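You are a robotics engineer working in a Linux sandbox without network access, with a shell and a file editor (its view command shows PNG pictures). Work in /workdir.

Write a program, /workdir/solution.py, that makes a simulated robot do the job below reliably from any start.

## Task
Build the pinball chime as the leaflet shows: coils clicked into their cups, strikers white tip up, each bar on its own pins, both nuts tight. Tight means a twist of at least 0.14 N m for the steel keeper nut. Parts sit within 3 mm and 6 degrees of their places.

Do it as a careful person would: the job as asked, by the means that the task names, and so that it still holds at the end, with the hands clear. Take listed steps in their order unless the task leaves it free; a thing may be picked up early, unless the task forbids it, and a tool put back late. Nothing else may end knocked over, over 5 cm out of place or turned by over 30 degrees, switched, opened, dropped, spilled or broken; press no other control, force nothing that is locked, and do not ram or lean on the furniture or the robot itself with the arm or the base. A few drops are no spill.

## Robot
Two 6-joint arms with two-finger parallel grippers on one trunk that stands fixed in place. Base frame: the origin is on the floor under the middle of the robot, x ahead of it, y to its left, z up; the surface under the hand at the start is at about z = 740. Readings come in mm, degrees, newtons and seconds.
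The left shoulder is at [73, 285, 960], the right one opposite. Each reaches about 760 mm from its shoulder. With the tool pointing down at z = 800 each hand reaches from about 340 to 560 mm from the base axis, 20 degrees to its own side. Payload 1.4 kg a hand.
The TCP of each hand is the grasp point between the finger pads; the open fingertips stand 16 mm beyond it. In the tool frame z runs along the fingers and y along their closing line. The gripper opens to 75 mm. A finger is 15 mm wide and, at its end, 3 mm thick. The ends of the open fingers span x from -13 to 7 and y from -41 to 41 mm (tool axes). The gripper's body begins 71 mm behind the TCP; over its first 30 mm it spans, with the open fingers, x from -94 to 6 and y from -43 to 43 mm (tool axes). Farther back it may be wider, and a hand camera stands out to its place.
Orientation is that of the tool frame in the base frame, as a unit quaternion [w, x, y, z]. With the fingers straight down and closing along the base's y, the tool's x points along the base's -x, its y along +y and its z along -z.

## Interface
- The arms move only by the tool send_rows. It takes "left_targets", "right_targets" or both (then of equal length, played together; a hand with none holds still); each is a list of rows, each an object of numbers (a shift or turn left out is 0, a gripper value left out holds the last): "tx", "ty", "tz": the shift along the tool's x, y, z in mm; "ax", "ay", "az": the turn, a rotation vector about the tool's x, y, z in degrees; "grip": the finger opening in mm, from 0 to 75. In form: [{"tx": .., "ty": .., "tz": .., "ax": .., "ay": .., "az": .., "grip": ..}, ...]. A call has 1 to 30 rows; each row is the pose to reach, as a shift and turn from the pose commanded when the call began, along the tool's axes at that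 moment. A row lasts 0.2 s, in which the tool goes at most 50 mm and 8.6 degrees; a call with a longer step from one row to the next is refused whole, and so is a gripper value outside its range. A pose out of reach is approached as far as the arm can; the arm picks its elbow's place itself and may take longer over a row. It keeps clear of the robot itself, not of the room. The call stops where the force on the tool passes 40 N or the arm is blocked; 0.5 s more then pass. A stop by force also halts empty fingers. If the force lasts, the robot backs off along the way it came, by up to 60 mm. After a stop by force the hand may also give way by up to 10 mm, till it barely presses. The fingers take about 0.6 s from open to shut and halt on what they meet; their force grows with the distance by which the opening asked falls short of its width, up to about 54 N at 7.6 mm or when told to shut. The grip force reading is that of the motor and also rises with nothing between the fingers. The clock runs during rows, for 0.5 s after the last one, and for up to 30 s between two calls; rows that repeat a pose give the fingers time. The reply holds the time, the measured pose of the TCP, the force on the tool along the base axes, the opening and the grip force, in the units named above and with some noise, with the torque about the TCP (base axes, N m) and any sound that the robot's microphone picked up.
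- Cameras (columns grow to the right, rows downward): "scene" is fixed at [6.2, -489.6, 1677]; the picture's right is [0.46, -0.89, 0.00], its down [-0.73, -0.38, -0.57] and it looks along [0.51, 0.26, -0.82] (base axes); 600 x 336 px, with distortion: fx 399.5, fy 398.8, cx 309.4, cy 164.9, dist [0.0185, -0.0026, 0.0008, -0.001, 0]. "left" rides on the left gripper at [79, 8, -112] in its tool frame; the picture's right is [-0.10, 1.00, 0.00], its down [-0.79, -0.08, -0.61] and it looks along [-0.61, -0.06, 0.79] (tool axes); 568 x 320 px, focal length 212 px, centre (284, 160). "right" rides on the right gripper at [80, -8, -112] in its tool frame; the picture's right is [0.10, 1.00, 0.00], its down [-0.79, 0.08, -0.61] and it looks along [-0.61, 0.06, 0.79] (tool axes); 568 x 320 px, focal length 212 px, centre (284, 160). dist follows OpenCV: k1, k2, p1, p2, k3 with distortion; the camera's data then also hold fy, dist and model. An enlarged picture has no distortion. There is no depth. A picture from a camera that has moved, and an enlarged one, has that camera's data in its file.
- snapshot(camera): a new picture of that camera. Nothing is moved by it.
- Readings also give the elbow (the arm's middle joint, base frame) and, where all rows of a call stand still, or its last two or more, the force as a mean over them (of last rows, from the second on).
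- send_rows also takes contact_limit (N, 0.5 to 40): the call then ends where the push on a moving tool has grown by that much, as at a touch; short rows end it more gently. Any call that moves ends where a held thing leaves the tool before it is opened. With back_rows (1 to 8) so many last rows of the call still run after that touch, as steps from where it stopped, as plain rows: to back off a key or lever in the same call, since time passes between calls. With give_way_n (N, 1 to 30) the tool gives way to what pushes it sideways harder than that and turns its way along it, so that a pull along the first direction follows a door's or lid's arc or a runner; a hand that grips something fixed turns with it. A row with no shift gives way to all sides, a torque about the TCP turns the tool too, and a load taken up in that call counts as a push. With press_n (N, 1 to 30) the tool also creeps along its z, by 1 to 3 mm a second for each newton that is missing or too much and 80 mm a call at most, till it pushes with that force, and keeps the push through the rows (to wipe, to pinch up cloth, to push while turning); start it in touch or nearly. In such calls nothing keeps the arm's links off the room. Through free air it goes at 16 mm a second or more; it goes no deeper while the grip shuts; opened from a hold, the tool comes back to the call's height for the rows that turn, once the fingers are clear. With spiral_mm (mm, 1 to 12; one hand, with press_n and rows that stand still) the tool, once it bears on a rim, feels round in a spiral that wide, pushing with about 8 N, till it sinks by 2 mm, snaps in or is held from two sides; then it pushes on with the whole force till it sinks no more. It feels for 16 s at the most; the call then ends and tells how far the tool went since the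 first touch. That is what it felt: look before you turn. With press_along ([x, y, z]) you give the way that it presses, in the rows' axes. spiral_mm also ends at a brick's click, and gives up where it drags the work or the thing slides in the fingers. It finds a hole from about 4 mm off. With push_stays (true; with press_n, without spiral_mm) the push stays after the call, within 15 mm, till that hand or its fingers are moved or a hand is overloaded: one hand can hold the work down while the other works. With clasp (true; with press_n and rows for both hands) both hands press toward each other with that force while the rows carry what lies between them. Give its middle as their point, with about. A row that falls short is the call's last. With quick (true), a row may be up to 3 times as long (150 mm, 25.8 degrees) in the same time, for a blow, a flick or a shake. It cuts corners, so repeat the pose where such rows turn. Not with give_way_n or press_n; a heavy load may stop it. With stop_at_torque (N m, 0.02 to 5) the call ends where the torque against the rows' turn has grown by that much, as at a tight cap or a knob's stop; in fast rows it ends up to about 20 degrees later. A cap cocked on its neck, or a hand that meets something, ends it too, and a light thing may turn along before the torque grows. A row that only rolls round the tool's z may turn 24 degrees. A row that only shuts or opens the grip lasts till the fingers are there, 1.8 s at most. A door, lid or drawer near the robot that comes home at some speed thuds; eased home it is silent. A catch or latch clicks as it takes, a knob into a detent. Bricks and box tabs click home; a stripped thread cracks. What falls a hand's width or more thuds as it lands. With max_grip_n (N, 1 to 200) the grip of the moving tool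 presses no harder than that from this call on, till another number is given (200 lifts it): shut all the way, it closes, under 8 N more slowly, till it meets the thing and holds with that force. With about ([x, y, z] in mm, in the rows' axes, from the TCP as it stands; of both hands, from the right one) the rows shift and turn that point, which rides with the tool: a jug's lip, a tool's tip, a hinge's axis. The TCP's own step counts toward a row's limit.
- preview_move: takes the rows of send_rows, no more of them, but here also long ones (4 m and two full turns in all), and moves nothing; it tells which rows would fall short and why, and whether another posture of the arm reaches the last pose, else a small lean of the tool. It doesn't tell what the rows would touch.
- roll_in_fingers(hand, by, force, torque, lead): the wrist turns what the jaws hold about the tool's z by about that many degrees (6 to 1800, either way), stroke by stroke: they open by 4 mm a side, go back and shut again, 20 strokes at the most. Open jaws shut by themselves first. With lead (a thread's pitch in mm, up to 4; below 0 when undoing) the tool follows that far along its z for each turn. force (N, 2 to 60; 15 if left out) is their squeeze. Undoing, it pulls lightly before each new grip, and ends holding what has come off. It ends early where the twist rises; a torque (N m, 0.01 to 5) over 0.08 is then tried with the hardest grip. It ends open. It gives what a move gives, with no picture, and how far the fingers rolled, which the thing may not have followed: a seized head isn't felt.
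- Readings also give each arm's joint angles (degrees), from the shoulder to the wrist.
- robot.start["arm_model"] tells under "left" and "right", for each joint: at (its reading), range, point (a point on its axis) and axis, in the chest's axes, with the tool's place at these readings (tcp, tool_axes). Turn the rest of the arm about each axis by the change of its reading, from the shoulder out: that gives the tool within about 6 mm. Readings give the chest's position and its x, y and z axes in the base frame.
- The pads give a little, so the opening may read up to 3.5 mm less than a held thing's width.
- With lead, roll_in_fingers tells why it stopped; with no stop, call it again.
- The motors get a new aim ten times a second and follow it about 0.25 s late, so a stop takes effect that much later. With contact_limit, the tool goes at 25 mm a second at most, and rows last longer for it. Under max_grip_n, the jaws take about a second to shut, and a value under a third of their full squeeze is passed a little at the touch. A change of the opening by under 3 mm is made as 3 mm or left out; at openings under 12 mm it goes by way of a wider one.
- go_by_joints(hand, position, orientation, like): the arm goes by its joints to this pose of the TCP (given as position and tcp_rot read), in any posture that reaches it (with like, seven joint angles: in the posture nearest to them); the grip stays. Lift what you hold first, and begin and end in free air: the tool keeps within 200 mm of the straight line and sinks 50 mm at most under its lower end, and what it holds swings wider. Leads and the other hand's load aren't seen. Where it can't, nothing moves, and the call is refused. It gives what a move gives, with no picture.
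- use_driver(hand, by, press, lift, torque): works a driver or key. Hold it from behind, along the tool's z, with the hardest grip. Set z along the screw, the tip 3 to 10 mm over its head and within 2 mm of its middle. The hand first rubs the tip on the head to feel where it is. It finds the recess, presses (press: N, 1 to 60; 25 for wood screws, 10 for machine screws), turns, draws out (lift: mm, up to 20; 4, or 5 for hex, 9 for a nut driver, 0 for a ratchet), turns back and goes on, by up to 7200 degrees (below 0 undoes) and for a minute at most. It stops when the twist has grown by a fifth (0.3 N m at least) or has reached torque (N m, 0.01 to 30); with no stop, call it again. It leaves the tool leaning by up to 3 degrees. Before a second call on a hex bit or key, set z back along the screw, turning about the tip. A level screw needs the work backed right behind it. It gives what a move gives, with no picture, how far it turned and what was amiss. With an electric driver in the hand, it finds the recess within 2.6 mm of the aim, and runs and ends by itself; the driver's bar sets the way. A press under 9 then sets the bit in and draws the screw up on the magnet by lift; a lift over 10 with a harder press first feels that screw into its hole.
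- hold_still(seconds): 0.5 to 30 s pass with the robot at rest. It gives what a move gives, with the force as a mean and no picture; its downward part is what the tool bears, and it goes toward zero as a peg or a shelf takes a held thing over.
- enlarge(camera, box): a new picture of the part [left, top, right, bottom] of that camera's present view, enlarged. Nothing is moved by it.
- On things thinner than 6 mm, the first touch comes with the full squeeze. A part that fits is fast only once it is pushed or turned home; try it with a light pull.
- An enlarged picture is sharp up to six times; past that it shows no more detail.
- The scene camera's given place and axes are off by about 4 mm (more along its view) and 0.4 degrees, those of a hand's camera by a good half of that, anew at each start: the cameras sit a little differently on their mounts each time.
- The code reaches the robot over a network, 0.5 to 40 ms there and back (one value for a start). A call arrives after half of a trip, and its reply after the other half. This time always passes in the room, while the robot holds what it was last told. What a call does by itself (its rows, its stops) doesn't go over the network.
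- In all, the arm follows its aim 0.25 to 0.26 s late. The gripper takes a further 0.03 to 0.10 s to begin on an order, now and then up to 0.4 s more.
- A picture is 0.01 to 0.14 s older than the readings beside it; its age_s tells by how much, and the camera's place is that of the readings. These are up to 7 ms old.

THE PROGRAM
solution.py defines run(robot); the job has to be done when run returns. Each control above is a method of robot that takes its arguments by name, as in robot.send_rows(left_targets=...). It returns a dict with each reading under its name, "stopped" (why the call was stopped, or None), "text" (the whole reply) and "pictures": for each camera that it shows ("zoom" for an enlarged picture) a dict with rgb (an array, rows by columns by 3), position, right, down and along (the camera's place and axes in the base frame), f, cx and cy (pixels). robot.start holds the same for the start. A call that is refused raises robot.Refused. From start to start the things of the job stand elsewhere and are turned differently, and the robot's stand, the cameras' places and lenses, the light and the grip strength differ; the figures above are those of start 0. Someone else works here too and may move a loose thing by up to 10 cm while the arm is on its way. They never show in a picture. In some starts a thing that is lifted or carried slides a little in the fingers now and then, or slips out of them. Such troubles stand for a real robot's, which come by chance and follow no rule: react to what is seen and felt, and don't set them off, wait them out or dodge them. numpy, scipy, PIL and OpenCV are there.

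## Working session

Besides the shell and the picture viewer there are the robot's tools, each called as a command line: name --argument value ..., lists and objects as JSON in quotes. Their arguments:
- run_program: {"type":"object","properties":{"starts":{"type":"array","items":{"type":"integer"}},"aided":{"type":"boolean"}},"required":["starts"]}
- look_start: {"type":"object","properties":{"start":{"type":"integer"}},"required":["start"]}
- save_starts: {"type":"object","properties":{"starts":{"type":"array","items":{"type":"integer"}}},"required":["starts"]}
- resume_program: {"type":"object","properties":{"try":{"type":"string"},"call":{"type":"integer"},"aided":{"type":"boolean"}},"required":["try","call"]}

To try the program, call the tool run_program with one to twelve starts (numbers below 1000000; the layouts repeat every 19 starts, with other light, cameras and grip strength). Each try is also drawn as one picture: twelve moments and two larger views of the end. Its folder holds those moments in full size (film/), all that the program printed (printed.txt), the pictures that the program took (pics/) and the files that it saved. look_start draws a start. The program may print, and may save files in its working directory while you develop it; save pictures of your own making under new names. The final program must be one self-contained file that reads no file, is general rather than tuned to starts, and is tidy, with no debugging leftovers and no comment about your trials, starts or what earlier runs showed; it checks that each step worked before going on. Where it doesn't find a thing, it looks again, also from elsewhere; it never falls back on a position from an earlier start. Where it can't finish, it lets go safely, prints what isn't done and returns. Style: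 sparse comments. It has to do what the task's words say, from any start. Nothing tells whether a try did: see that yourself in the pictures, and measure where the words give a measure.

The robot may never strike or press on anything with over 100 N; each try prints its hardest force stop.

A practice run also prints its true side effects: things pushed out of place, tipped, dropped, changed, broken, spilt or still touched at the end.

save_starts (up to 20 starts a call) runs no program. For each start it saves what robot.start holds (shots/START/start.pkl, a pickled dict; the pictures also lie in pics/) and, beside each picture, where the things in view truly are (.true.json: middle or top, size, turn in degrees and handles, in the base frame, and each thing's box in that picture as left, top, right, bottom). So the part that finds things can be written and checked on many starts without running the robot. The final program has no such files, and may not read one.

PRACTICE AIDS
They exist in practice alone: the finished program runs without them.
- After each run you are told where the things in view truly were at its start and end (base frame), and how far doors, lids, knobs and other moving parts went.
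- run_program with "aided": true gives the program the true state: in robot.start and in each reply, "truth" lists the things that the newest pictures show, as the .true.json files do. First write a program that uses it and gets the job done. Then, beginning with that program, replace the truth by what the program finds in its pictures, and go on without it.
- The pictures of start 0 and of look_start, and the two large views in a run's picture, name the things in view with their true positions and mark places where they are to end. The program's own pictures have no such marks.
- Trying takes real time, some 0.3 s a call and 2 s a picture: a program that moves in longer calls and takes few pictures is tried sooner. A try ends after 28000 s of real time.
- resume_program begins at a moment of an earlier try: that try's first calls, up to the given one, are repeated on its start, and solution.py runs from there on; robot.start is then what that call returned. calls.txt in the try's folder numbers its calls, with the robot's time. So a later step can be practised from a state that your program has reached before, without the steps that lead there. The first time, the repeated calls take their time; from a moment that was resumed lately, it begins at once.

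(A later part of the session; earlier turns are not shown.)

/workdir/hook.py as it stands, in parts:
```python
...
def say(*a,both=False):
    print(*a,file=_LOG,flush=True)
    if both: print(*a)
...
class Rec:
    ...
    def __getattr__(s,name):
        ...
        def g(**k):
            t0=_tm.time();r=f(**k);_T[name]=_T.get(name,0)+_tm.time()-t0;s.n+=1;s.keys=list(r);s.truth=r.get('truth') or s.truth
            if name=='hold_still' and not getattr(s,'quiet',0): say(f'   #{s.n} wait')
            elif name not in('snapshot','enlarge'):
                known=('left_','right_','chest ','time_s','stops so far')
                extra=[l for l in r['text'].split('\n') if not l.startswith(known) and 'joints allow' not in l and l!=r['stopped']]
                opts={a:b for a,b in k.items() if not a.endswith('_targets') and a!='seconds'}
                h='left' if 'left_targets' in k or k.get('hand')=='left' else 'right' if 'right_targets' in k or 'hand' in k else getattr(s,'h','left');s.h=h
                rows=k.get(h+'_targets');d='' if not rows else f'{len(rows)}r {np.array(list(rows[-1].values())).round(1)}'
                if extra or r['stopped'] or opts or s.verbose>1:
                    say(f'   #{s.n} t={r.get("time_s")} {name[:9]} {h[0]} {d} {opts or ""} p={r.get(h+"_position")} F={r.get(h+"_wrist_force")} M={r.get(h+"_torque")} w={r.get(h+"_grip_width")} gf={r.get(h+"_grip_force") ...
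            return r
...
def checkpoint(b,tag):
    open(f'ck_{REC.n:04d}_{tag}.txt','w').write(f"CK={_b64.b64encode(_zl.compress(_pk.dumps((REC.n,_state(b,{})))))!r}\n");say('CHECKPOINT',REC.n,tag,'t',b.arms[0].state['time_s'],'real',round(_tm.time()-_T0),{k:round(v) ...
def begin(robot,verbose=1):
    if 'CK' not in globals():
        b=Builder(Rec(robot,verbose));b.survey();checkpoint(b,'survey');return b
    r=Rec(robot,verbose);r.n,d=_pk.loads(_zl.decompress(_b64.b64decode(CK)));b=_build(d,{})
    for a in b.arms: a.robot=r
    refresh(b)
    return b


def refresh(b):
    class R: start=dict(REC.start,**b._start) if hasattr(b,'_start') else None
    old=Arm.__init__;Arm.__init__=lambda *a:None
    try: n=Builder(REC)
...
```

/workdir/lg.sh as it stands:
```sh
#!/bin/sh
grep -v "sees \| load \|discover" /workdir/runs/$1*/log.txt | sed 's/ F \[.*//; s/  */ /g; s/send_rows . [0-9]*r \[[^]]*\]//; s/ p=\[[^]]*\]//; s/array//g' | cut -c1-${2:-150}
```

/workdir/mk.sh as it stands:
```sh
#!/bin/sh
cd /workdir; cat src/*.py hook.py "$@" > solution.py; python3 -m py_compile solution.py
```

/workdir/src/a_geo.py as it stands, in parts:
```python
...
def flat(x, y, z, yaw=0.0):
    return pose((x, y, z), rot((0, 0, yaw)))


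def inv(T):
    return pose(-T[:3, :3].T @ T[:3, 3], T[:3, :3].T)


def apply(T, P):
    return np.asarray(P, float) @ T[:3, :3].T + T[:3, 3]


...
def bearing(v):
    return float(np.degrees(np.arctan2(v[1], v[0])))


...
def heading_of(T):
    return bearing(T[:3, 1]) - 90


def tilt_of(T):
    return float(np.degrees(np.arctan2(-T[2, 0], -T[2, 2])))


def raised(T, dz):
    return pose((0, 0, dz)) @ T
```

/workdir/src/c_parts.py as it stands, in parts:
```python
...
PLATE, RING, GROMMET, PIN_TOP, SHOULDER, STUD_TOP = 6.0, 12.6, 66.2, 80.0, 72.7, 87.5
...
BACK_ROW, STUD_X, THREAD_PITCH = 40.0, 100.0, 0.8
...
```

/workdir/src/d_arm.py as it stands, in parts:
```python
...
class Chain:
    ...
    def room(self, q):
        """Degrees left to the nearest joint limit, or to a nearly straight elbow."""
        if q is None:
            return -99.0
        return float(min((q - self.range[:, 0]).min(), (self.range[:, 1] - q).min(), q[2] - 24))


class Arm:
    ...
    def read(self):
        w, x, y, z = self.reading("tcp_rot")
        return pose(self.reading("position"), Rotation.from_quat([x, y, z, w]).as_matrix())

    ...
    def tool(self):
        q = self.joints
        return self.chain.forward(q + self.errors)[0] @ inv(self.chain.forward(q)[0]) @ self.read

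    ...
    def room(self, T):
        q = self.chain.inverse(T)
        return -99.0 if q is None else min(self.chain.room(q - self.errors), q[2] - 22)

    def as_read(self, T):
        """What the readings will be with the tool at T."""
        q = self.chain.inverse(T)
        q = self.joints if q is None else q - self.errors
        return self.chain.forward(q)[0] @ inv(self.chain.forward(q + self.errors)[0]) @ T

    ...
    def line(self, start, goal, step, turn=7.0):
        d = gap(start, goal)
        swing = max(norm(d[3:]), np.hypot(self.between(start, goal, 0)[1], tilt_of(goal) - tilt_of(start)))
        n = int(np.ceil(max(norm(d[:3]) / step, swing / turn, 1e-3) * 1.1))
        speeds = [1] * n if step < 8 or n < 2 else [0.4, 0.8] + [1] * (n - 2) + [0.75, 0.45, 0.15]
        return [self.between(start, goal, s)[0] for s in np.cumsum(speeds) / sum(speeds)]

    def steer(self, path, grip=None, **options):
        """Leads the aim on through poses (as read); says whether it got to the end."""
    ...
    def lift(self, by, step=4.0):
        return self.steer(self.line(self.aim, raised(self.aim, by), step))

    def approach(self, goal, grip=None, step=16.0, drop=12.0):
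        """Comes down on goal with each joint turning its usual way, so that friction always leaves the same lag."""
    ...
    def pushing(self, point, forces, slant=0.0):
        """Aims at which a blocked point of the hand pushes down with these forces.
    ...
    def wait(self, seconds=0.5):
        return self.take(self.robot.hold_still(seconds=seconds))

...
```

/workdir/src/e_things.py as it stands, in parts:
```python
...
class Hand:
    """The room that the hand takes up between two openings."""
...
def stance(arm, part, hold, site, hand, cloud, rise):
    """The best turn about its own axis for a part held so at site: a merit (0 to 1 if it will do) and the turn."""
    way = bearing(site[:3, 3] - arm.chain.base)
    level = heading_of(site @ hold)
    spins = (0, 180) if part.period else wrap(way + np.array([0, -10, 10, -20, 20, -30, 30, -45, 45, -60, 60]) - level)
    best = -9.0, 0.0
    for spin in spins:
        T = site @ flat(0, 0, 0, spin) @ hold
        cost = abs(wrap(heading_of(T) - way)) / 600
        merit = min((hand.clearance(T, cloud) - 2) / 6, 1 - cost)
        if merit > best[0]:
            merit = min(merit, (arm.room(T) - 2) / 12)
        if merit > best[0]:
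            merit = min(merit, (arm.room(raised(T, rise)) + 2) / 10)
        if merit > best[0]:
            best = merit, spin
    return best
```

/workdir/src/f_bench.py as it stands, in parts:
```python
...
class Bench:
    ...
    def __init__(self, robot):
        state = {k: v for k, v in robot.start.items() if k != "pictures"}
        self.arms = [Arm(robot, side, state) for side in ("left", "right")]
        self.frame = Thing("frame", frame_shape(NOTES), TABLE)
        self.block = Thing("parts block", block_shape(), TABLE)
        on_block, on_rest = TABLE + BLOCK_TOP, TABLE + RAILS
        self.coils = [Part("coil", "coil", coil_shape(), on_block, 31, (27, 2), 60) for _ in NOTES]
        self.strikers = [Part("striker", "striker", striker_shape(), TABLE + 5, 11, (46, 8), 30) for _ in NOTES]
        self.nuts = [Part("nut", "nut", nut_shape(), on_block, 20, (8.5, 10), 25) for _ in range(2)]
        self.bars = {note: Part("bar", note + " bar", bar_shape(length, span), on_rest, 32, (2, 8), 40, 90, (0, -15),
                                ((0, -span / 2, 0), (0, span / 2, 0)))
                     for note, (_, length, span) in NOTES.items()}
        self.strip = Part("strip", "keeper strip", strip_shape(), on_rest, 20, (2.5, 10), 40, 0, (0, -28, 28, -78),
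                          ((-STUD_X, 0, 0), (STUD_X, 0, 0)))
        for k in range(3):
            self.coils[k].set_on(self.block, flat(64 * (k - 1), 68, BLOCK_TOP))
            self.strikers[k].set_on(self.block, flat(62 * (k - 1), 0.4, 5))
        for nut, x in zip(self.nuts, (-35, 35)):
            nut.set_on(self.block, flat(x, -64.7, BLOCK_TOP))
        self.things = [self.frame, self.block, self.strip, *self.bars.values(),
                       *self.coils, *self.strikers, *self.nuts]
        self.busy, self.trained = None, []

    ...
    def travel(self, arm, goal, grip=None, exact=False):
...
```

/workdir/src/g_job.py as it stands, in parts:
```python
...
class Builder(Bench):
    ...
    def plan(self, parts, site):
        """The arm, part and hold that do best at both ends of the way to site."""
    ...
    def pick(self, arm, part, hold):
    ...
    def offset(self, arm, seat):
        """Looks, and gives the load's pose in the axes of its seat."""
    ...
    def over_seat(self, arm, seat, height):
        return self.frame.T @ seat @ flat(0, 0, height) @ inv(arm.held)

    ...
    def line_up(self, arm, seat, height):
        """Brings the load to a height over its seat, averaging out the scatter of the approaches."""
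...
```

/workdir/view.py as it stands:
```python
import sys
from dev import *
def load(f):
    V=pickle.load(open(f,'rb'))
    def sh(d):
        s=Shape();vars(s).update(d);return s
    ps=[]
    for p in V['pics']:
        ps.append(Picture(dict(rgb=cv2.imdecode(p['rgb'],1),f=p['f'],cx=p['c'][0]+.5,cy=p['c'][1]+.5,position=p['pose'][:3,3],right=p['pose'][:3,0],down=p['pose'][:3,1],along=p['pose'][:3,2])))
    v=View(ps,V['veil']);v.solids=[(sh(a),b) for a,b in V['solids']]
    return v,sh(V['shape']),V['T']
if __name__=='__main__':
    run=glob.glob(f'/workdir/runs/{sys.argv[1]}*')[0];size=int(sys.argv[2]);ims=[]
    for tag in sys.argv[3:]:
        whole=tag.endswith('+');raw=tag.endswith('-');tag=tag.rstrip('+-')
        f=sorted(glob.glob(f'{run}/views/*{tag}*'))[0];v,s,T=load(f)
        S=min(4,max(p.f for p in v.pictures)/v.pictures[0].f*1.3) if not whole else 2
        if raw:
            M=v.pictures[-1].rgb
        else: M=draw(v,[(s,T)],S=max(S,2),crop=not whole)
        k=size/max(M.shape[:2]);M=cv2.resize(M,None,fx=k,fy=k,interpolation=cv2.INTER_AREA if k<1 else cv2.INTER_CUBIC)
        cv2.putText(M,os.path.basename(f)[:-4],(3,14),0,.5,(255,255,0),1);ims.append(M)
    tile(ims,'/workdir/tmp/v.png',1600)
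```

```bash
cd /workdir; ls runs | tail -1; ./lg.sh 018 170
```

```text
018_start7
#219 PLAN striker ('left', ([ 538.65, -100.58, 744.35]), 'tilt', 40, ([-5.14, 0. , 52.13])) 5.1 s
 #237 t=291.5  {'max_grip_n': 30} F=[2.1, -0.9, 1.7] M=[0.05, 0.02, -0.03] w=9.9 gf=29.0 
 #254 OFFSET [-10.96 -2.02 92.14 -0.15 0.59 0.01]
 #267 OFFSET [-0.23 0.35 52.78 -0.18 0.26 -0.16]
 #270 OFFSET [ 0.21 1.08 42.5 -0.01 0.44 0.39]
 #273 OFFSET [-0.68 0.24 42.23 -0.12 0.39 0.09]
 #285 OFFSET [-0.42 0.18 38.42 -0.22 0.29 0.07]
 #298 OFFSET [ 0.13 -0.14 33.68 -0.13 0.34 0.09]
 #311 OFFSET [ 0.46 -0.31 11.67 0.01 0.56 0.17]
RESULT True [ 0.23 -0.28 -0.04 0.01 0. 0. ]
CHECKPOINT 315 striker t 348.5 real 198 {'send_rows': 24, 'enlarge': 14, 'hold_still': 15}
#315 PLAN striker ('right', ([ 548.34, -162.17, 744.69]), 'tilt', 32, ([-4.24, 0. , 52.78])) 3.5 s
 #354 t=389.8  {'max_grip_n': 30} F=[0.4, 0.6, 0.3] M=[-0.02, 0.05, 0.0] w=10.0 gf=28.0 
 #381 OFFSET [-1.74 -6.92 80.15 0.07 2.08 -0.07]
 #386 OFFSET [-1.53 -0.12 57.49 -0.06 -0.04 0.14]
 #389 OFFSET [-0.56 -0.3 45.02 -0.16 0.57 0.02]
 #392 OFFSET [-0.9 0.06 41.68 -0.04 0.51 -0.1 ]
 #395 OFFSET [-1.05 0.97 42.03 0.13 0.38 0.11]
 #408 OFFSET [-0.93 0.83 41.69 0.29 0.42 -0.05]
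 #413 OFFSET [ 0.6 -0.4 42.81 -0.11 -0.09 -0.09]
 #416 OFFSET [ 0.92 -0.19 39.42 -0.02 -0.24 -0.07]
 #429 OFFSET [ 0.33 0.02 30.21 -0.15 0.15 -0.13]
 #434 OFFSET [ 0.84 0.06 15.35 -0.29 0.21 -0.14]
RESULT True [-0.29 -0.02 -0.02 0.02 0. -0. ]
CHECKPOINT 448 striker t 458.9 real 269 {'send_rows': 52, 'enlarge': 24, 'hold_still': 35, 'snapshot': 8}
#448 PLAN striker ('right', ([ 545.91, -222.65, 745.13]), 'tilt', 32, ([-4.24, 0. , 52.78])) 1.8 s
 #471 t=484.1  {'max_grip_n': 30} F=[-0.2, 1.0, 0.5] M=[-0.02, 0.02, -0.02] w=10.0 gf=26.9 
 #488 OFFSET [-3.42 1.42 84.46 0.72 1.35 0.1 ]
 #500 OFFSET [-1.42 1.09 53.14 -0.09 -0.03 0.04]
 #503 OFFSET [ 0.91 0.97 46.62 -0.42 -0.12 0.18]
 #516 OFFSET [-0.1 0.84 42.97 -0.08 0.32 0.08]
 #519 OFFSET [-0.89 -0.39 40. -0.15 0.4 -0.32]
 #532 OFFSET [-1.12 -0.39 40.92 -0.05 0.23 -0.26]
 #535 OFFSET [ 0.4 -0.6 43.58 -0.09 0.11 -0.12]
 #540 OFFSET [ 0.16 -0.55 37.62 -0.12 0.06 -0.14]
 #553 OFFSET [ 0.48 0.15 29.14 0.08 0.61 -0.38]
 #566 OFFSET [ 0.77 0.11 17.04 0.02 0.33 -0.3 ]
RESULT True [ 0.53 0.15 -0.02 0.02 0.01 0. ]
CHECKPOINT 580 striker t 563.2 real 335 {'send_rows': 76, 'enlarge': 42, 'hold_still': 55, 'snapshot': 8}
#580 PLAN long bar ('left', ([439.67, 334.35, 755.1 ]), 'tilt', 0, ([ 0., 0., 10.])) 0.1 s
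 #607 t=589.4  {'max_grip_n': 40} F=[0.4, 1.1, 0.5] M=[0.0, 0.01, -0.01] w=31.3 gf=34.8 
 #615 OFFSET [-4.47 -7.45 42.6 -0.06 0.41 0.54]
 #624 OFFSET [ 2.21 -0.35 26.9 0.06 0.25 -0.27]
 #637 OFFSET [-1.32 0.37 14.3 0.44 0.31 -0.04]
 #650 OFFSET [-1.35 0.17 16.46 0.18 0.12 0.15]
 #669 OFFSET [-0.82 0.25 15.29 0.09 0.1 -0.09]
 #680 OFFSET [ 0.89 0.64 17.45 0.29 -0.16 -0.12]
 #694 OFFSET [ 1.01 -0.46 16.18 0.29 -0.24 0.25]
 #698 OFFSET [ 0.32 -1.2 13.43 0.1 -0.14 0.27]
 #704 OFFSET [-0.04 -0.81 3.6 -0.08 0.25 0.08]
 #708 OFFSET [ 0.04 -0.71 2.03 0.09 0.05 0.13]
RESULT True [-0.03 -0.42 0.35 -0.05 -0.07 0.12]
CHECKPOINT 714 bar t 658.9 real 394 {'send_rows': 97, 'enlarge': 58, 'hold_still': 73, 'snapshot': 9}
#714 PLAN medium bar ('left', ([460.45, 462.1 , 754.87]), 'tilt', 0, ([ 0., 0., 10.])) 0.1 s
 #744 t=683.9  {'max_grip_n': 40} F=[-0.5, -0.2, 0.1] M=[-0.03, -0.03, -0.01] w=31.3 gf=34.3 
 #754 OFFSET [-0.81 -1.93 41.04 -0.15 0.95 -0.01]
 #758 OFFSET [ 1.9 -1.43 27.36 -0.05 -0.12 -0.43]
 #762 OFFSET [-0.65 -0.06 16.3 0.24 0.13 0.39]
 #766 OFFSET [-0.7 0.91 15.29 0.07 0.36 -0.16]
 #772 OFFSET [-0.65 -0.53 15.56 -0.29 -0.1 0.04]
 #791 OFFSET [-0.22 -0.1 13.56 -0.17 -0.21 0.07]
 #795 OFFSET [-0.12 0.35 7.21 0.11 0.29 0.2 ]
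 #806 OFFSET [0.01 0.43 2.56 0.16 0.29 0.22]
RESULT True [ 0.05 0.9 0.38 -0.03 -0.08 0.17]
CHECKPOINT 820 bar t 735.1 real 442 {'send_rows': 116, 'enlarge': 69, 'hold_still': 86, 'snapshot': 13}
#820 PLAN short bar ('left', ([450.18, 397.1 , 754.87]), 'tilt', 16, ([-0. , -2.21, 9.69])) 0.3 s
 #850 t=760.5  {'max_grip_n': 40} F=[0.8, 0.5, 1.0] M=[-0.02, 0.06, -0.02] w=31.2 gf=34.1 
 #883 OFFSET [-2.4 -5.09 36.36 -0.86 1.12 -0.18]
 #902 OFFSET [ 1.03 -2.13 26.95 -0.4 -0.08 -0.12]
 #921 OFFSET [-0.65 2.92 19.76 0.9 -0.03 0.52]
 #925 OFFSET [ 0. 0.02 16.84 0.05 0.09 -0.06]
 #931 OFFSET [ 0.05 -0.31 11.53 0.12 -0.01 -0.05]
 #950 OFFSET [ 0.5 -0.08 5.33 0.12 0.39 0.11]
 #956 OFFSET [ 0.35 -0.28 1.43 0.27 0.17 0.11]
RESULT True [ 0.18 0.3 0.35 -0.09 -0.06 0.03]
CHECKPOINT 960 bar t 830.5 real 515 {'send_rows': 134, 'enlarge': 89, 'hold_still': 116, 'snapshot': 17}
#960 PLAN keeper strip ('left', ([329.55, 238.06, 753.31]), 'tilt', 0, ([-28. , 0. , 12.5])) 0.9 s
 #979 t=850.9  {'max_grip_n': 40} F=[-0.1, 0.6, 1.5] M=[-0.02, 0.02, 0.02] w=19.1 gf=34.7 
 #987 OFFSET [ 0.28 -3.04 26.66 -0.46 0.56 0.3 ]
 #1006 OFFSET [ 0.73 -1.35 27.06 -0.36 -0.37 -0.14]
 #1016 OFFSET [-0.18 0.59 18.37 0.29 -0.08 0.2 ]
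 #1030 OFFSET [ 1.07 0.74 18.23 0.19 -0.45 0.06]
 #1049 OFFSET [-0.99 -0.12 17.19 0.04 0.07 0.25]
 #1068 OFFSET [ 0.42 0.13 16.89 0.01 -0.14 -0.01]
 #1079 OFFSET [ 0.44 -0.07 13.41 0.13 -0.27 0.02]
 #1098 OFFSET [ 0.98 0.32 10.33 0.2 -0.51 0.03]
 #1102 OFFSET [ 0.41 -0.25 0.13 0.06 -0.39 0.05]
 #1110 MISSED keeper strip [(0.75, 59), (0.75, 59), (0.31, 49), (0.27, 59), (0.45, 42), (0.36, 52), (0.25, 41), (0.28, 51)]
RESULT False [0. 0. 0. 0. 0. 0.]
CHECKPOINT 1110 strip t 936.9 real 602 {'send_rows': 158, 'enlarge': 114, 'hold_still': 144, 'snapshot': 19}
```

```bash
cd /workdir; ls runs | tail -2; ls runs/018*/ | head -30; ls runs/018*/film; grep -c wait runs/018*/log.txt; sed -n 1,40p runs/018*/log.txt | cut -c1-110 | head -30; tail -3 runs/018*/calls.txt
```

```text
017_start7
018_start7
calls.txt
ck_0315_striker.txt
ck_0448_striker.txt
ck_0580_striker.txt
ck_0714_bar.txt
ck_0820_bar.txt
ck_0960_bar.txt
ck_1110_strip.txt
film
film.png
log.txt
pics
printed.txt
solution.py
views
00_0s.png
01_44s.png
02_72s.png
03_115s.png
04_176s.png
05_226s.png
06_318s.png
07_396s.png
08_549s.png
09_755s.png
10_838s.png
11_937s.png
0
#219 PLAN striker ('left', array([ 538.65, -100.58,  744.35]), 'tilt', 40, array([-5.14,  0.  , 52.13])) 5.1 s
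  #223 l sees parts block 0.89 n=425 d=[ 3.74  6.58  4.75  0.16 -0.33 -0.07] at [ 547.58 -163.95  741.03   -0.
  #223 l sees striker 0.87 n=62 d=[ 0.07 -0.02 -0.08 -0.06 -0.06 -0.  ] at [ 546.02 -102.02  745.69   -0.15   
  #226 l sees parts block 0.86 n=444 d=[-0.93  0.78 -0.33 -0.1  -0.12  0.11] at [ 548.23 -162.49  740.18   -0.
  #226 l sees striker 0.78 n=62 d=[ 0.35  0.16 -0.12 -0.01 -0.   -0.  ] at [ 546.83 -100.91  744.74   -0.22   
  #229 l sees parts block 0.83 n=444 d=[-0.93  1.08  0.35 -0.01 -0.05 -0.07] at [ 548.91 -161.41  740.16   -0.
  #229 l sees striker 0.78 n=62 d=[ 1.05  0.66 -0.16 -0.02 -0.01 -0.  ] at [ 548.37 -100.86  744.6    -0.24   
  #232 l sees parts block 0.84 n=453 d=[ 1.39 -1.47 -0.52 -0.    0.11 -0.09] at [ 547.79 -162.49  739.77   -0.
  #232 l sees striker 0.80 n=62 d=[ 0.16  0.01 -0.14 -0.01  0.    0.  ] at [ 547.32 -102.11  744.19   -0.15   
  #235 l sees parts block 0.84 n=438 d=[ 0.36 -0.39  0.68 -0.03 -0.02 -0.2 ] at [ 547.72 -162.36  740.22   -0.
  #235 l sees striker 0.81 n=62 d=[ 0.5   0.36 -0.08 -0.01 -0.01 -0.  ] at [ 547.78 -102.47  744.57   -0.19   
   #237 t=291.5 send_rows l 4r [0. 0. 0. 0. 0. 0. 0.] {'max_grip_n': 30} p=[542.2, -107.1, 801.7] F=[2.1, -0.9
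  #239 l sees parts block 0.84 n=429 d=[-0.16  0.09 -0.79  0.02  0.08  0.13] at [ 547.94 -162.18  739.69    0.
  #239 l sees striker 0.71 n=31 d=[ 0.57 -0.34  0.05  0.01  0.04  0.  ] at [ 547.52 -102.87  744.16   -0.08   
  #254 l sees frame 0.81 n=889 d=[ 2.93  7.79 -1.51 -0.04  0.28 -0.17] at [495.71 109.81 739.41   0.06   0.35 
  #254 load striker True 0.86 n=58 d=[-0.42 -0.09 -0.25 -0.06  0.35 -0.  ] y=[-0.04 -0.27  7.7 ]
  #254 OFFSET [-10.96  -2.02  92.14  -0.15   0.59   0.01] F [0.3  0.4  0.   0.   0.02 0.  ]
  #267 l sees frame 0.80 n=916 d=[ 0.37 -0.63 -0.28 -0.07 -0.09 -0.06] at [495.85 109.08 739.61  -0.03   0.21 
  #267 load striker True 0.77 n=57 d=[-0.24  0.13  0.07  0.1   0.3   0.  ] y=[-0.09 -0.22  7.64]
  #267 OFFSET [-0.23  0.35 52.78 -0.18  0.26 -0.16] F [ 0.1  -0.2   0.5  -0.03  0.03 -0.02]
  #270 l sees frame 0.79 n=913 d=[ 0.18 -0.12 -0.24  0.14 -0.04  0.03] at [496.06 108.81 739.61   0.06   0.05 
  #270 load striker True 0.83 n=57 d=[-0.38 -0.12  0.03 -0.08  0.38  0.  ] y=[-0.05 -0.27  7.57]
  #270 OFFSET [ 0.21  1.08 42.5  -0.01  0.44  0.39] F [-1.1   1.    0.1   0.06  0.05  0.  ]
  #273 l sees frame 0.79 n=914 d=[ 0.63 -0.27 -0.01  0.02  0.02 -0.1 ] at [496.24 108.26 739.7    0.09   0.04 
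  #273 load striker True 0.80 n=58 d=[-0.28  0.06  0.03 -0.01  0.32 -0.  ] y=[-0.05 -0.2   7.53]
  #273 OFFSET [-0.68  0.24 42.23 -0.12  0.39  0.09] F [ 0.3  -0.6   0.8   0.02  0.02 -0.02]
  #285 l sees frame 0.79 n=900 d=[ 0.1  -0.05  0.14  0.02 -0.09 -0.03] at [496.26 108.34 739.82   0.05  -0.04 
  #285 load striker True 0.83 n=47 d=[ 0.12  0.    0.06 -0.07 -0.02  0.  ] y=[-0.17 -0.14  7.56]
  #285 OFFSET [-0.42  0.18 38.42 -0.22  0.29  0.07] F [ 0.6  -0.9  -0.1  -0.02  0.07  0.01]
  #298 l sees frame 0.77 n=898 d=[-0.7   0.16  0.03 -0.03  0.13 -0.04] at [496.18 108.91 739.96   0.07   0.07 
1108 936.9 s hold_still
1109 936.9 s enlarge
1110 936.9 s enlarge
```

View /workdir/runs/018_start7/film.png

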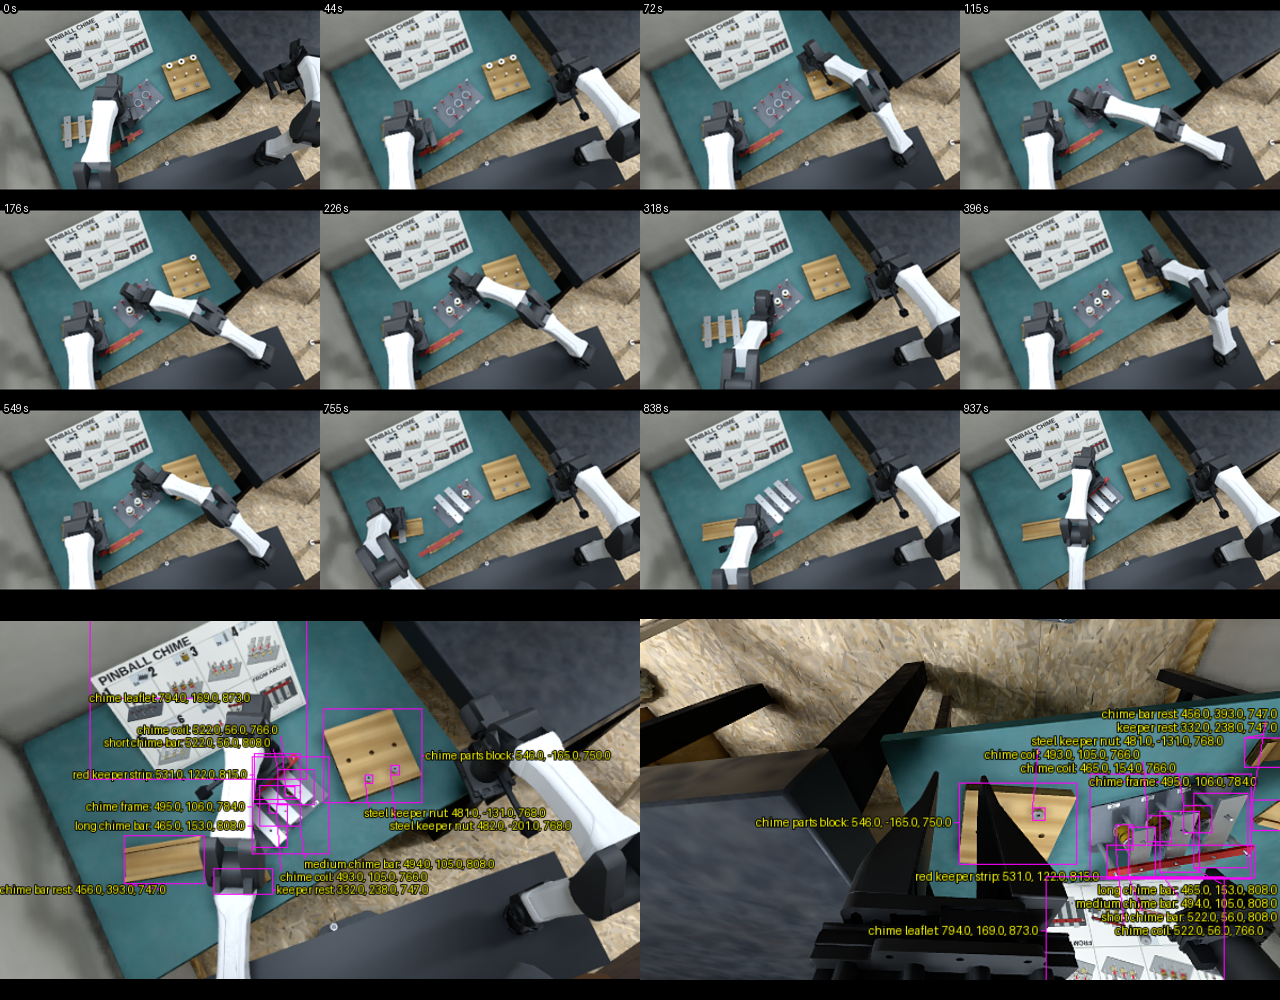

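```bash
cd /workdir; python3 - <<'EOF'
s=open('hook.py').read()
a=s.index("    for a in b.arms:\n        if not hasattr(a,'eye')")
s=s[:a]+'''    for a in b.arms:
        a.wait();a.eye=apply(inv(a.read),REC.snapshot(camera=a.side)['pictures'][a.side]['position'])
'''
s=s.replace("    class R: start=dict(REC.start,**b._start) if hasattr(b,'_start') else None\n","")
s=s.replace("if name=='hold_still' and not getattr(s,'quiet',0): say(f'   #{s.n} wait')","if name=='hold_still': say(f'   #{s.n} wait')")
open('hook.py','w').write(s)
EOF
grep -n "wait" hook.py | cut -c1-120
cat > e9.py <<'EOF'
def sweep(b,arm,part,site,tilts):
    hand,cloud=Hand(part.width,part.width+10),b.cloud(part);way=bearing(site[:3,3]-arm.chain.base);best=(-1,)
    for tilt in tilts:
        def ok(h):
            T=flat(*site[:3,3],way+h)@part.hold(tilt,0);return arm.room(T)>5 and arm.room(raised(T,22))>2
        if not ok(0): continue
        hi=0;lo=0
        while hi<100 and ok(hi+5): hi+=5
        while lo>-100 and ok(lo-5): lo-=5
        say('  sweep',arm.side,tilt,lo,hi)
        best=max(best,(hi-lo-1.5*tilt,tilt,way+hi,way+lo))
    return best[1:]
def run(robot):
    b=begin(robot,1)
    try:
        x=STUD_X;seat=flat(x,BACK_ROW,SHOULDER+5);entry=STUD_TOP-SHOULDER-5
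        for a in b.arms: sweep(b,a,b.nuts[0],b.frame.T@seat,range(0,51,10))
        arm,part,hold=b.plan(b.nuts,b.frame.T@seat)
        hold=part.hold(tilt_of(hold)+4,0)
        b.pick(arm,part,hold)
        tilt,hi,lo=sweep(b,arm,part,b.frame.T@seat,[tilt_of(hold)])
        seat=seat@flat(0,0,0,hi-heading_of(b.frame.T@seat@inv(arm.held)))
        b.travel(arm,b.over_seat(arm,seat,entry+15),exact=True);b.offset(arm,seat)
        arm.approach(b.over_seat(arm,seat,entry+13));b.offset(arm,seat)
        off=b.line_up(arm,seat,entry+2.5);checkpoint(b,'hover')
        arm.lift(entry-2-off[2,3],2);b.offset(arm,seat)
        rest=arm.aim;point=(arm.tool@arm.held)[:3,3]
        arm.steer(arm.pushing(point,[.5,1,1.5,2,2.5,3,3]));b.offset(arm,seat)
        arm.steer(arm.line(arm.aim,rest,6));b.offset(arm,seat)
        for k in range(1,7):
            s=seat@flat(0,0,0,(lo-hi)*k/6)
            arm.steer([arm.as_read(b.over_seat(arm,seat@flat(0,0,0,(lo-hi)*(k-1+u)/6),entry-4))@arm.lag for u in (.2,.4,.6,.8,1,1)]);b.offset(arm,s)
        arm.lift(5,2);b.offset(arm,s);checkpoint(b,'turned')
    except Exception: say(_tb.format_exc(),both=True)
EOF
./mk.sh runs/018*/ck_1110* e9.py
```

```text
17:            if name=='hold_still': say(f'   #{s.n} wait')
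116:        a.wait();a.eye=apply(inv(a.read),REC.snapshot(camera=a.side)['pictures'][a.side]['position'])
```

resume_program --try "018_start7" --call 1110 --aided true

```text
start 7: the program ran to its end; ended at 939 s after 4 calls; force stops 0; side effects: none; picture: runs/019_start7/film.png
truly, at the start (base frame, mm): chime frame middle [495.0, 105.0, 784.0], turned -65.0 degrees; chime striker middle [545.0, -103.0, 773.0], turned -89.0 degrees; long chime bar middle [446.0, 328.0, 756.0], turned -100.0 degrees; chime striker middle [546.0, -165.0, 773.0], turned -89.0 degrees; medium chime bar middle [467.0, 458.0, 756.0], turned -100.0 degrees; chime striker middle [547.0, -227.0, 773.0], turned -89.0 degrees; short chime bar middle [456.0, 393.0, 756.0], turned -100.0 degrees; red keeper strip middle [332.0, 238.0, 756.0], turned -78.0 degrees; chime coil middle [613.0, -100.0, 781.0], turned -89.0 degrees; chime coil middle [614.0, -164.0, 781.0], turned -89.0 degrees; chime coil middle [615.0, -228.0, 781.0], turned -89.0 degrees; steel keeper nut middle [481.0, -131.0, 768.0], turned -89.0 degrees; steel keeper nut middle [482.0, -201.0, 768.0], turned -89.0 degrees; keeper rest middle [332.0, 238.0, 747.0], turned 12.0 degrees; chime bar rest middle [456.0, 393.0, 747.0], turned -100.0 degrees; chime parts block middle [546.0, -165.0, 750.0], turned -89.0 degrees
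truly, at the end (base frame, mm): chime frame middle [495.0, 106.0, 784.0], turned -65.0 degrees; long chime bar middle [464.0, 153.0, 808.0], turned -65.0 degrees; medium chime bar middle [494.0, 105.0, 808.0], turned -65.0 degrees; short chime bar middle [521.0, 56.0, 808.0], turned -65.0 degrees; red keeper strip middle [532.0, 122.0, 815.0], turned -65.0 degrees; chime coil middle [465.0, 154.0, 766.0], turned -80.0 degrees; chime coil middle [493.0, 105.0, 766.0], turned -80.0 degrees; chime coil middle [522.0, 56.0, 766.0], turned -69.0 degrees; steel keeper nut middle [481.0, -131.0, 768.0], turned -89.0 degrees; steel keeper nut middle [482.0, -201.0, 768.0], turned -89.0 degrees; keeper rest middle [332.0, 238.0, 747.0], turned 12.0 degrees; chime leaflet middle [794.0, 169.0, 873.0], turned -78.0 degrees; chime bar rest middle [456.0, 393.0, 747.0], turned -100.0 degrees; chime parts block middle [546.0, -165.0, 750.0], turned -89.0 degrees
Traceback (most recent call last):
  File "solution.py", line 1352, in run
    arm,part,hold=b.plan(b.nuts,b.frame.T@seat)
    ^^^^^^^^^^^^^
TypeError: cannot unpack non-iterable NoneType object
```

```bash
cd /workdir; grep -v "sees frame\|sees parts" runs/019*/log.txt | sed 's/  */ /g; s/ at \[.*//' | cut -c1-170
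```

```text
 #1111 wait
 #1113 wait
 sweep left 30 -40 40
 sweep left 40 -55 55
 sweep left 50 -65 65
 sweep right 40 -40 40
 sweep right 50 -50 50
#1114 PLAN nut None 2.9 s
Traceback (most recent call last):
 File "solution.py", line 1352, in run
 arm,part,hold=b.plan(b.nuts,b.frame.T@seat)
 ^^^^^^^^^^^^^
TypeError: cannot unpack non-iterable NoneType object
```

```bash
cd /workdir; python3 - <<'EOF'
s=open('src/e_things.py').read()
s=s.replace('''    level = heading_of(site @ hold)
''','''    level = heading_of(site @ hold)
    if part.kind == "nut":
        away = cloud - site[:3, 3]
        cloud = cloud[(np.hypot(away[:, 0], away[:, 1]) > 25) | (away[:, 2] > 2)]
''')
open('src/e_things.py','w').write(s)
s=open('src/f_bench.py').read()
s=s.replace("20, (8.5, 10), 25)","20, (9.5, 12), 25)")
open('src/f_bench.py','w').write(s)
EOF
sed -i 's/        for a in b.arms: sweep.*//; s/tilt_of(hold)+4/tilt_of(hold)+6/' e9.py; ./mk.sh runs/018*/ck_1110* e9.py
```

```text
(no output)
```

resume_program --try "018_start7" --call 1110 --aided true

```text
start 7: the program ran to its end; ended at 1046 s after 144 calls; force stops 0; side effects: ch nut0 is still touched; picture: runs/020_start7/film.png
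truly, at the start (base frame, mm): chime frame middle [495.0, 105.0, 784.0], turned -65.0 degrees; chime striker middle [545.0, -103.0, 773.0], turned -89.0 degrees; long chime bar middle [446.0, 328.0, 756.0], turned -100.0 degrees; chime striker middle [546.0, -165.0, 773.0], turned -89.0 degrees; medium chime bar middle [467.0, 458.0, 756.0], turned -100.0 degrees; chime striker middle [547.0, -227.0, 773.0], turned -89.0 degrees; short chime bar middle [456.0, 393.0, 756.0], turned -100.0 degrees; red keeper strip middle [332.0, 238.0, 756.0], turned -78.0 degrees; chime coil middle [613.0, -100.0, 781.0], turned -89.0 degrees; chime coil middle [614.0, -164.0, 781.0], turned -89.0 degrees; chime coil middle [615.0, -228.0, 781.0], turned -89.0 degrees; steel keeper nut middle [481.0, -131.0, 768.0], turned -89.0 degrees; steel keeper nut middle [482.0, -201.0, 768.0], turned -89.0 degrees; keeper rest middle [332.0, 238.0, 747.0], turned 12.0 degrees; chime bar rest middle [456.0, 393.0, 747.0], turned -100.0 degrees; chime parts block middle [546.0, -165.0, 750.0], turned -89.0 degrees
truly, at the end (base frame, mm): chime frame middle [495.0, 106.0, 784.0], turned -65.0 degrees; long chime bar middle [464.0, 153.0, 808.0], turned -65.0 degrees; medium chime bar middle [494.0, 105.0, 808.0], turned -65.0 degrees; short chime bar middle [521.0, 56.0, 808.0], turned -65.0 degrees; red keeper strip middle [532.0, 122.0, 815.0], turned -65.0 degrees; chime coil middle [465.0, 154.0, 766.0], turned -80.0 degrees; chime coil middle [493.0, 105.0, 766.0], turned -80.0 degrees; chime coil middle [522.0, 56.0, 766.0], turned -69.0 degrees; steel keeper nut middle [565.0, 31.0, 831.0], turned -71.0 degrees; steel keeper nut middle [482.0, -201.0, 768.0], turned -89.0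 degrees; chime parts block middle [546.0, -165.0, 750.0], turned -89.0 degrees; chime leaflet middle [794.0, 169.0, 873.0], turned -78.0 degrees; keeper rest middle [332.0, 238.0, 747.0], turned 12.0 degrees; chime bar rest middle [456.0, 393.0, 747.0], turned -100.0 degrees
Traceback (most recent call last):
  File "solution.py", line 1369, in run
    arm.steer([arm.as_read(b.over_seat(arm,seat@flat(0,0,0,(lo-hi)*(k-1+u)/6),entry-4))@arm.lag for u in (.2,.4,.6,.8,1,1)]);b.offset(arm,s)
                                                                                                                             ~~~~~~~~^^^^^^^
  File "solution.py", line 1259, in <lambda>
    setattr(cls,name,lambda *a,**k:f(old,*a,**k))
                                   ~^^^^^^^^^^^^
  File "solution.py", line 1292, in _
    r=old(s,arm,*a);say(f'  #{REC.n} OFFSET',_pose(r),'F',arm.wrench);return r
  File "solution.py", line 1147, in offset
    raise Failed("the frame was not seen")
<run_path>.Failed: the frame was not seen
```

```bash
cd /workdir; grep -v "sees frame\|sees parts" runs/020*/log.txt | sed 's/  */ /g; s/ at \[.*//' | cut -c1-170
```

```text
 #1111 wait
 #1113 wait
#1114 PLAN nut ('left', array([ 478.34, -129.73, 760.83]), 'tilt', 32, array([-6.36, 0. , 19.68])) 3.2 s
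 #1117 l sees nut 0.73 n=56 d=[ 1.39 0.94 -1.28 -0.07 0.32 0. ]
 #1120 wait
 #1122 wait
 #1124 wait
 #1126 wait
 #1128 wait
 #1130 wait
 #1130 l sees nut 0.85 n=56 d=[ 1.71 1.38 -0.15 -0.05 0.12 -0. ]
 #1133 l sees nut 0.90 n=56 d=[ 0.52 0.65 -0.09 -0.03 0.02 -0. ]
 #1136 l sees nut 0.91 n=56 d=[ 0.3 0.19 -0.06 -0.03 0. -0. ]
 #1139 wait
 #1141 wait
 #1143 wait
 #1145 wait
 #1147 wait
 #1149 wait
 #1149 l sees nut 0.89 n=56 d=[ 0.31 0.06 -0.09 -0.04 0.01 -0. ]
 #1151 t=976.1 send_rows l 4r [0. 0. 0. 0. 0. 0. 0.] {'max_grip_n': 25} p=[478.2, -136.5, 783.3] F=[0.6, -0.5, 0.9] M=[0.0, 0.01, -0.02] w=18.8 gf=20.5 
 #1153 l sees nut 0.84 n=40 d=[ 1.34 -0.04 0.16 0.04 -0.05 -0. ]
 sweep left 38.0 -55 55
 #1158 load nut True 0.93 n=40 d=[ 0.02 0.04 0.02 -0.04 -0.51 -0. ] y=[-0.3 -0.49 10.86]
 #1158 OFFSET [-3.12 2.35 18.42 0.57 -0.22 0.19] F [ 1.2 -1.6 -0.6 -0.02 0.02 0.02]
 #1161 load nut True 0.93 n=40 d=[ 0. 0. 0.01 -0.03 -0.2 -0. ] y=[-0.28 -0.48 10.83]
 #1161 OFFSET [-2.21 -1.21 22.99 -0.24 -0.47 -0.34] F [ 3.9 -3.8 0.3 0.03 0. -0.01]
 #1164 wait
 #1166 wait
 #1168 wait
 #1170 wait
 #1172 wait
 #1174 wait
 #1174 load nut True 0.93 n=40 d=[-0.01 -0.04 0. -0.09 -0.05 -0. ] y=[-0.27 -0.51 10.82]
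 #1174 OFFSET [ 2.17 1.33 11.99 -0.12 0.16 0.53] F [ 2.2 -0.6 -0.1 0.01 0.01 -0.01]
 #1177 load nut True 0.92 n=40 d=[-0. -0. 0.02 -0.03 -0.14 -0. ] y=[-0.26 -0.5 10.79]
 #1177 OFFSET [ 1.54 -0.81 15.94 -0.51 -0.46 -0.25] F [ 0.4 -0.1 0.4 0.01 0.02 -0.03]
 #1180 load nut True 0.93 n=40 d=[-0.01 -0.01 0. -0.02 -0.02 -0. ] y=[-0.25 -0.51 10.78]
 #1180 OFFSET [ 0.78 -0.62 14.97 -0.18 -0.07 -0.09] F [-5. 5.1 -0.9 -0.04 -0.01 -0.03]
 #1183 load nut True 0.94 n=40 d=[-0.01 -0.02 -0.01 -0.01 -0.05 -0. ] y=[-0.23 -0.52 10.77]
 #1183 OFFSET [ 0.91 0.93 10.19 0.3 0.07 0.04] F [ 1.1 -1.4 1. 0.01 -0.01 0.01]
 #1186 wait
 #1188 wait
 #1190 wait
 #1192 wait
 #1194 wait
 #1196 wait
 #1196 load nut True 0.94 n=40 d=[-0.01 -0.01 0. -0.04 0.02 -0. ] y=[-0.22 -0.52 10.77]
 #1196 OFFSET [-0.83 -0.05 9.14 0.18 0.24 0.14] F [ 2. -1.6 -0.4 0.01 0.04 -0.01]
CHECKPOINT 1196 hover t 1012.1 real 50 {'hold_still': 10, 'snapshot': 1, 'send_rows': 21, 'enlarge': 12}
 #1199 load nut True 0.94 n=40 d=[-0.01 -0.01 0. -0.04 0.01 -0. ] y=[-0.22 -0.53 10.76]
 #1199 OFFSET [-0.9 -0.24 8.81 0.1 0.23 0.11] F [ 2.1 -1.8 -0.3 -0.01 0.02 0.01]
 #1202 load nut True 0.94 n=40 d=[-0.01 0. 0.01 -0.05 0.04 -0. ] y=[-0.22 -0.52 10.75]
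 #1202 OFFSET [-1.81 1.01 8.39 -0.02 0.23 -0.08] F [ 0.6 -1.5 3.2 -0.02 0.01 -0.03]
 #1205 wait
 #1207 wait
 #1209 wait
 #1211 wait
 #1213 wait
 #1215 wait
 #1215 load nut True 0.92 n=40 d=[-0.01 -0. -0. 0.05 -0.1 0. ] y=[-0.21 -0.53 10.74]
 #1215 OFFSET [-0.8 -0.37 10.03 -0.18 -0.07 0.09] F [ 0.7 -1.1 -0.3 -0.01 0. 0. ]
 #1218 wait
 #1220 wait
 #1222 wait
 #1224 wait
 #1226 wait
 #1228 wait
 #1228 load nut True 0.96 n=40 d=[-0.02 0.01 0. 0.01 0.11 0. ] y=[-0.21 -0.52 10.74]
 #1228 OFFSET [-2.57 -3.15 6.23 -0.19 0.17 -0.21] F [ 0.9 -1.1 -1. 0.05 -0.02 0. ]
 #1231 wait
 #1233 wait
 #1235 wait
 #1237 wait
 #1239 wait
 #1241 wait
 #1241 load nut True 0.95 n=40 d=[-0.04 0.03 -0.02 0.08 0.2 0. ] y=[-0.2 -0.49 10.75]
 #1241 OFFSET [-1.94 -3.61 4.13 -0.47 0.59 -0.39] F [ 0.6 -1.8 0.1 0.04 0.02 0.03]
 #1244 wait
 #1246 wait
 #1248 wait
 #1250 wait
 #1252 wait
 #1254 wait
 #1254 MISSED frame [(0.73, 80), (0.73, 80), (0.73, 80), (0.72, 80), (0.15, 181), (0.73, 80), (0.53, 75), (0.16, 276)]
Traceback (most recent call last):
 File "solution.py", line 1369, in run
 arm.steer([arm.as_read(b.over_seat(arm,seat@flat(0,0,0,(lo-hi)*(k-1+u)/6),entry-4))@arm.lag for u in (.2,.4,.6,.8,1,1)]);b.offset(arm,s)
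 ~~~~~~~~^^^^^^^
 File "solution.py", line 1259, in <lambda>
 setattr(cls,name,lambda *a,**k:f(old,*a,**k))
 ~^^^^^^^^^^^^
 File "solution.py", line 1292, in _
 r=old(s,arm,*a);say(f' #{REC.n} OFFSET',_pose(r),'F',arm.wrench);return r
 File "solution.py", line 1147, in offset
 raise Failed("the frame was not seen")
<run_path>.Failed: the frame was not seen
```

```bash
cd /workdir; python3 view.py 020 520 1117_nut 1136_nut 1136_nut- 1196_load- 1202_load- 1241_load- 1196_frame+ 1254_frame+
```

```text
(no output)
```

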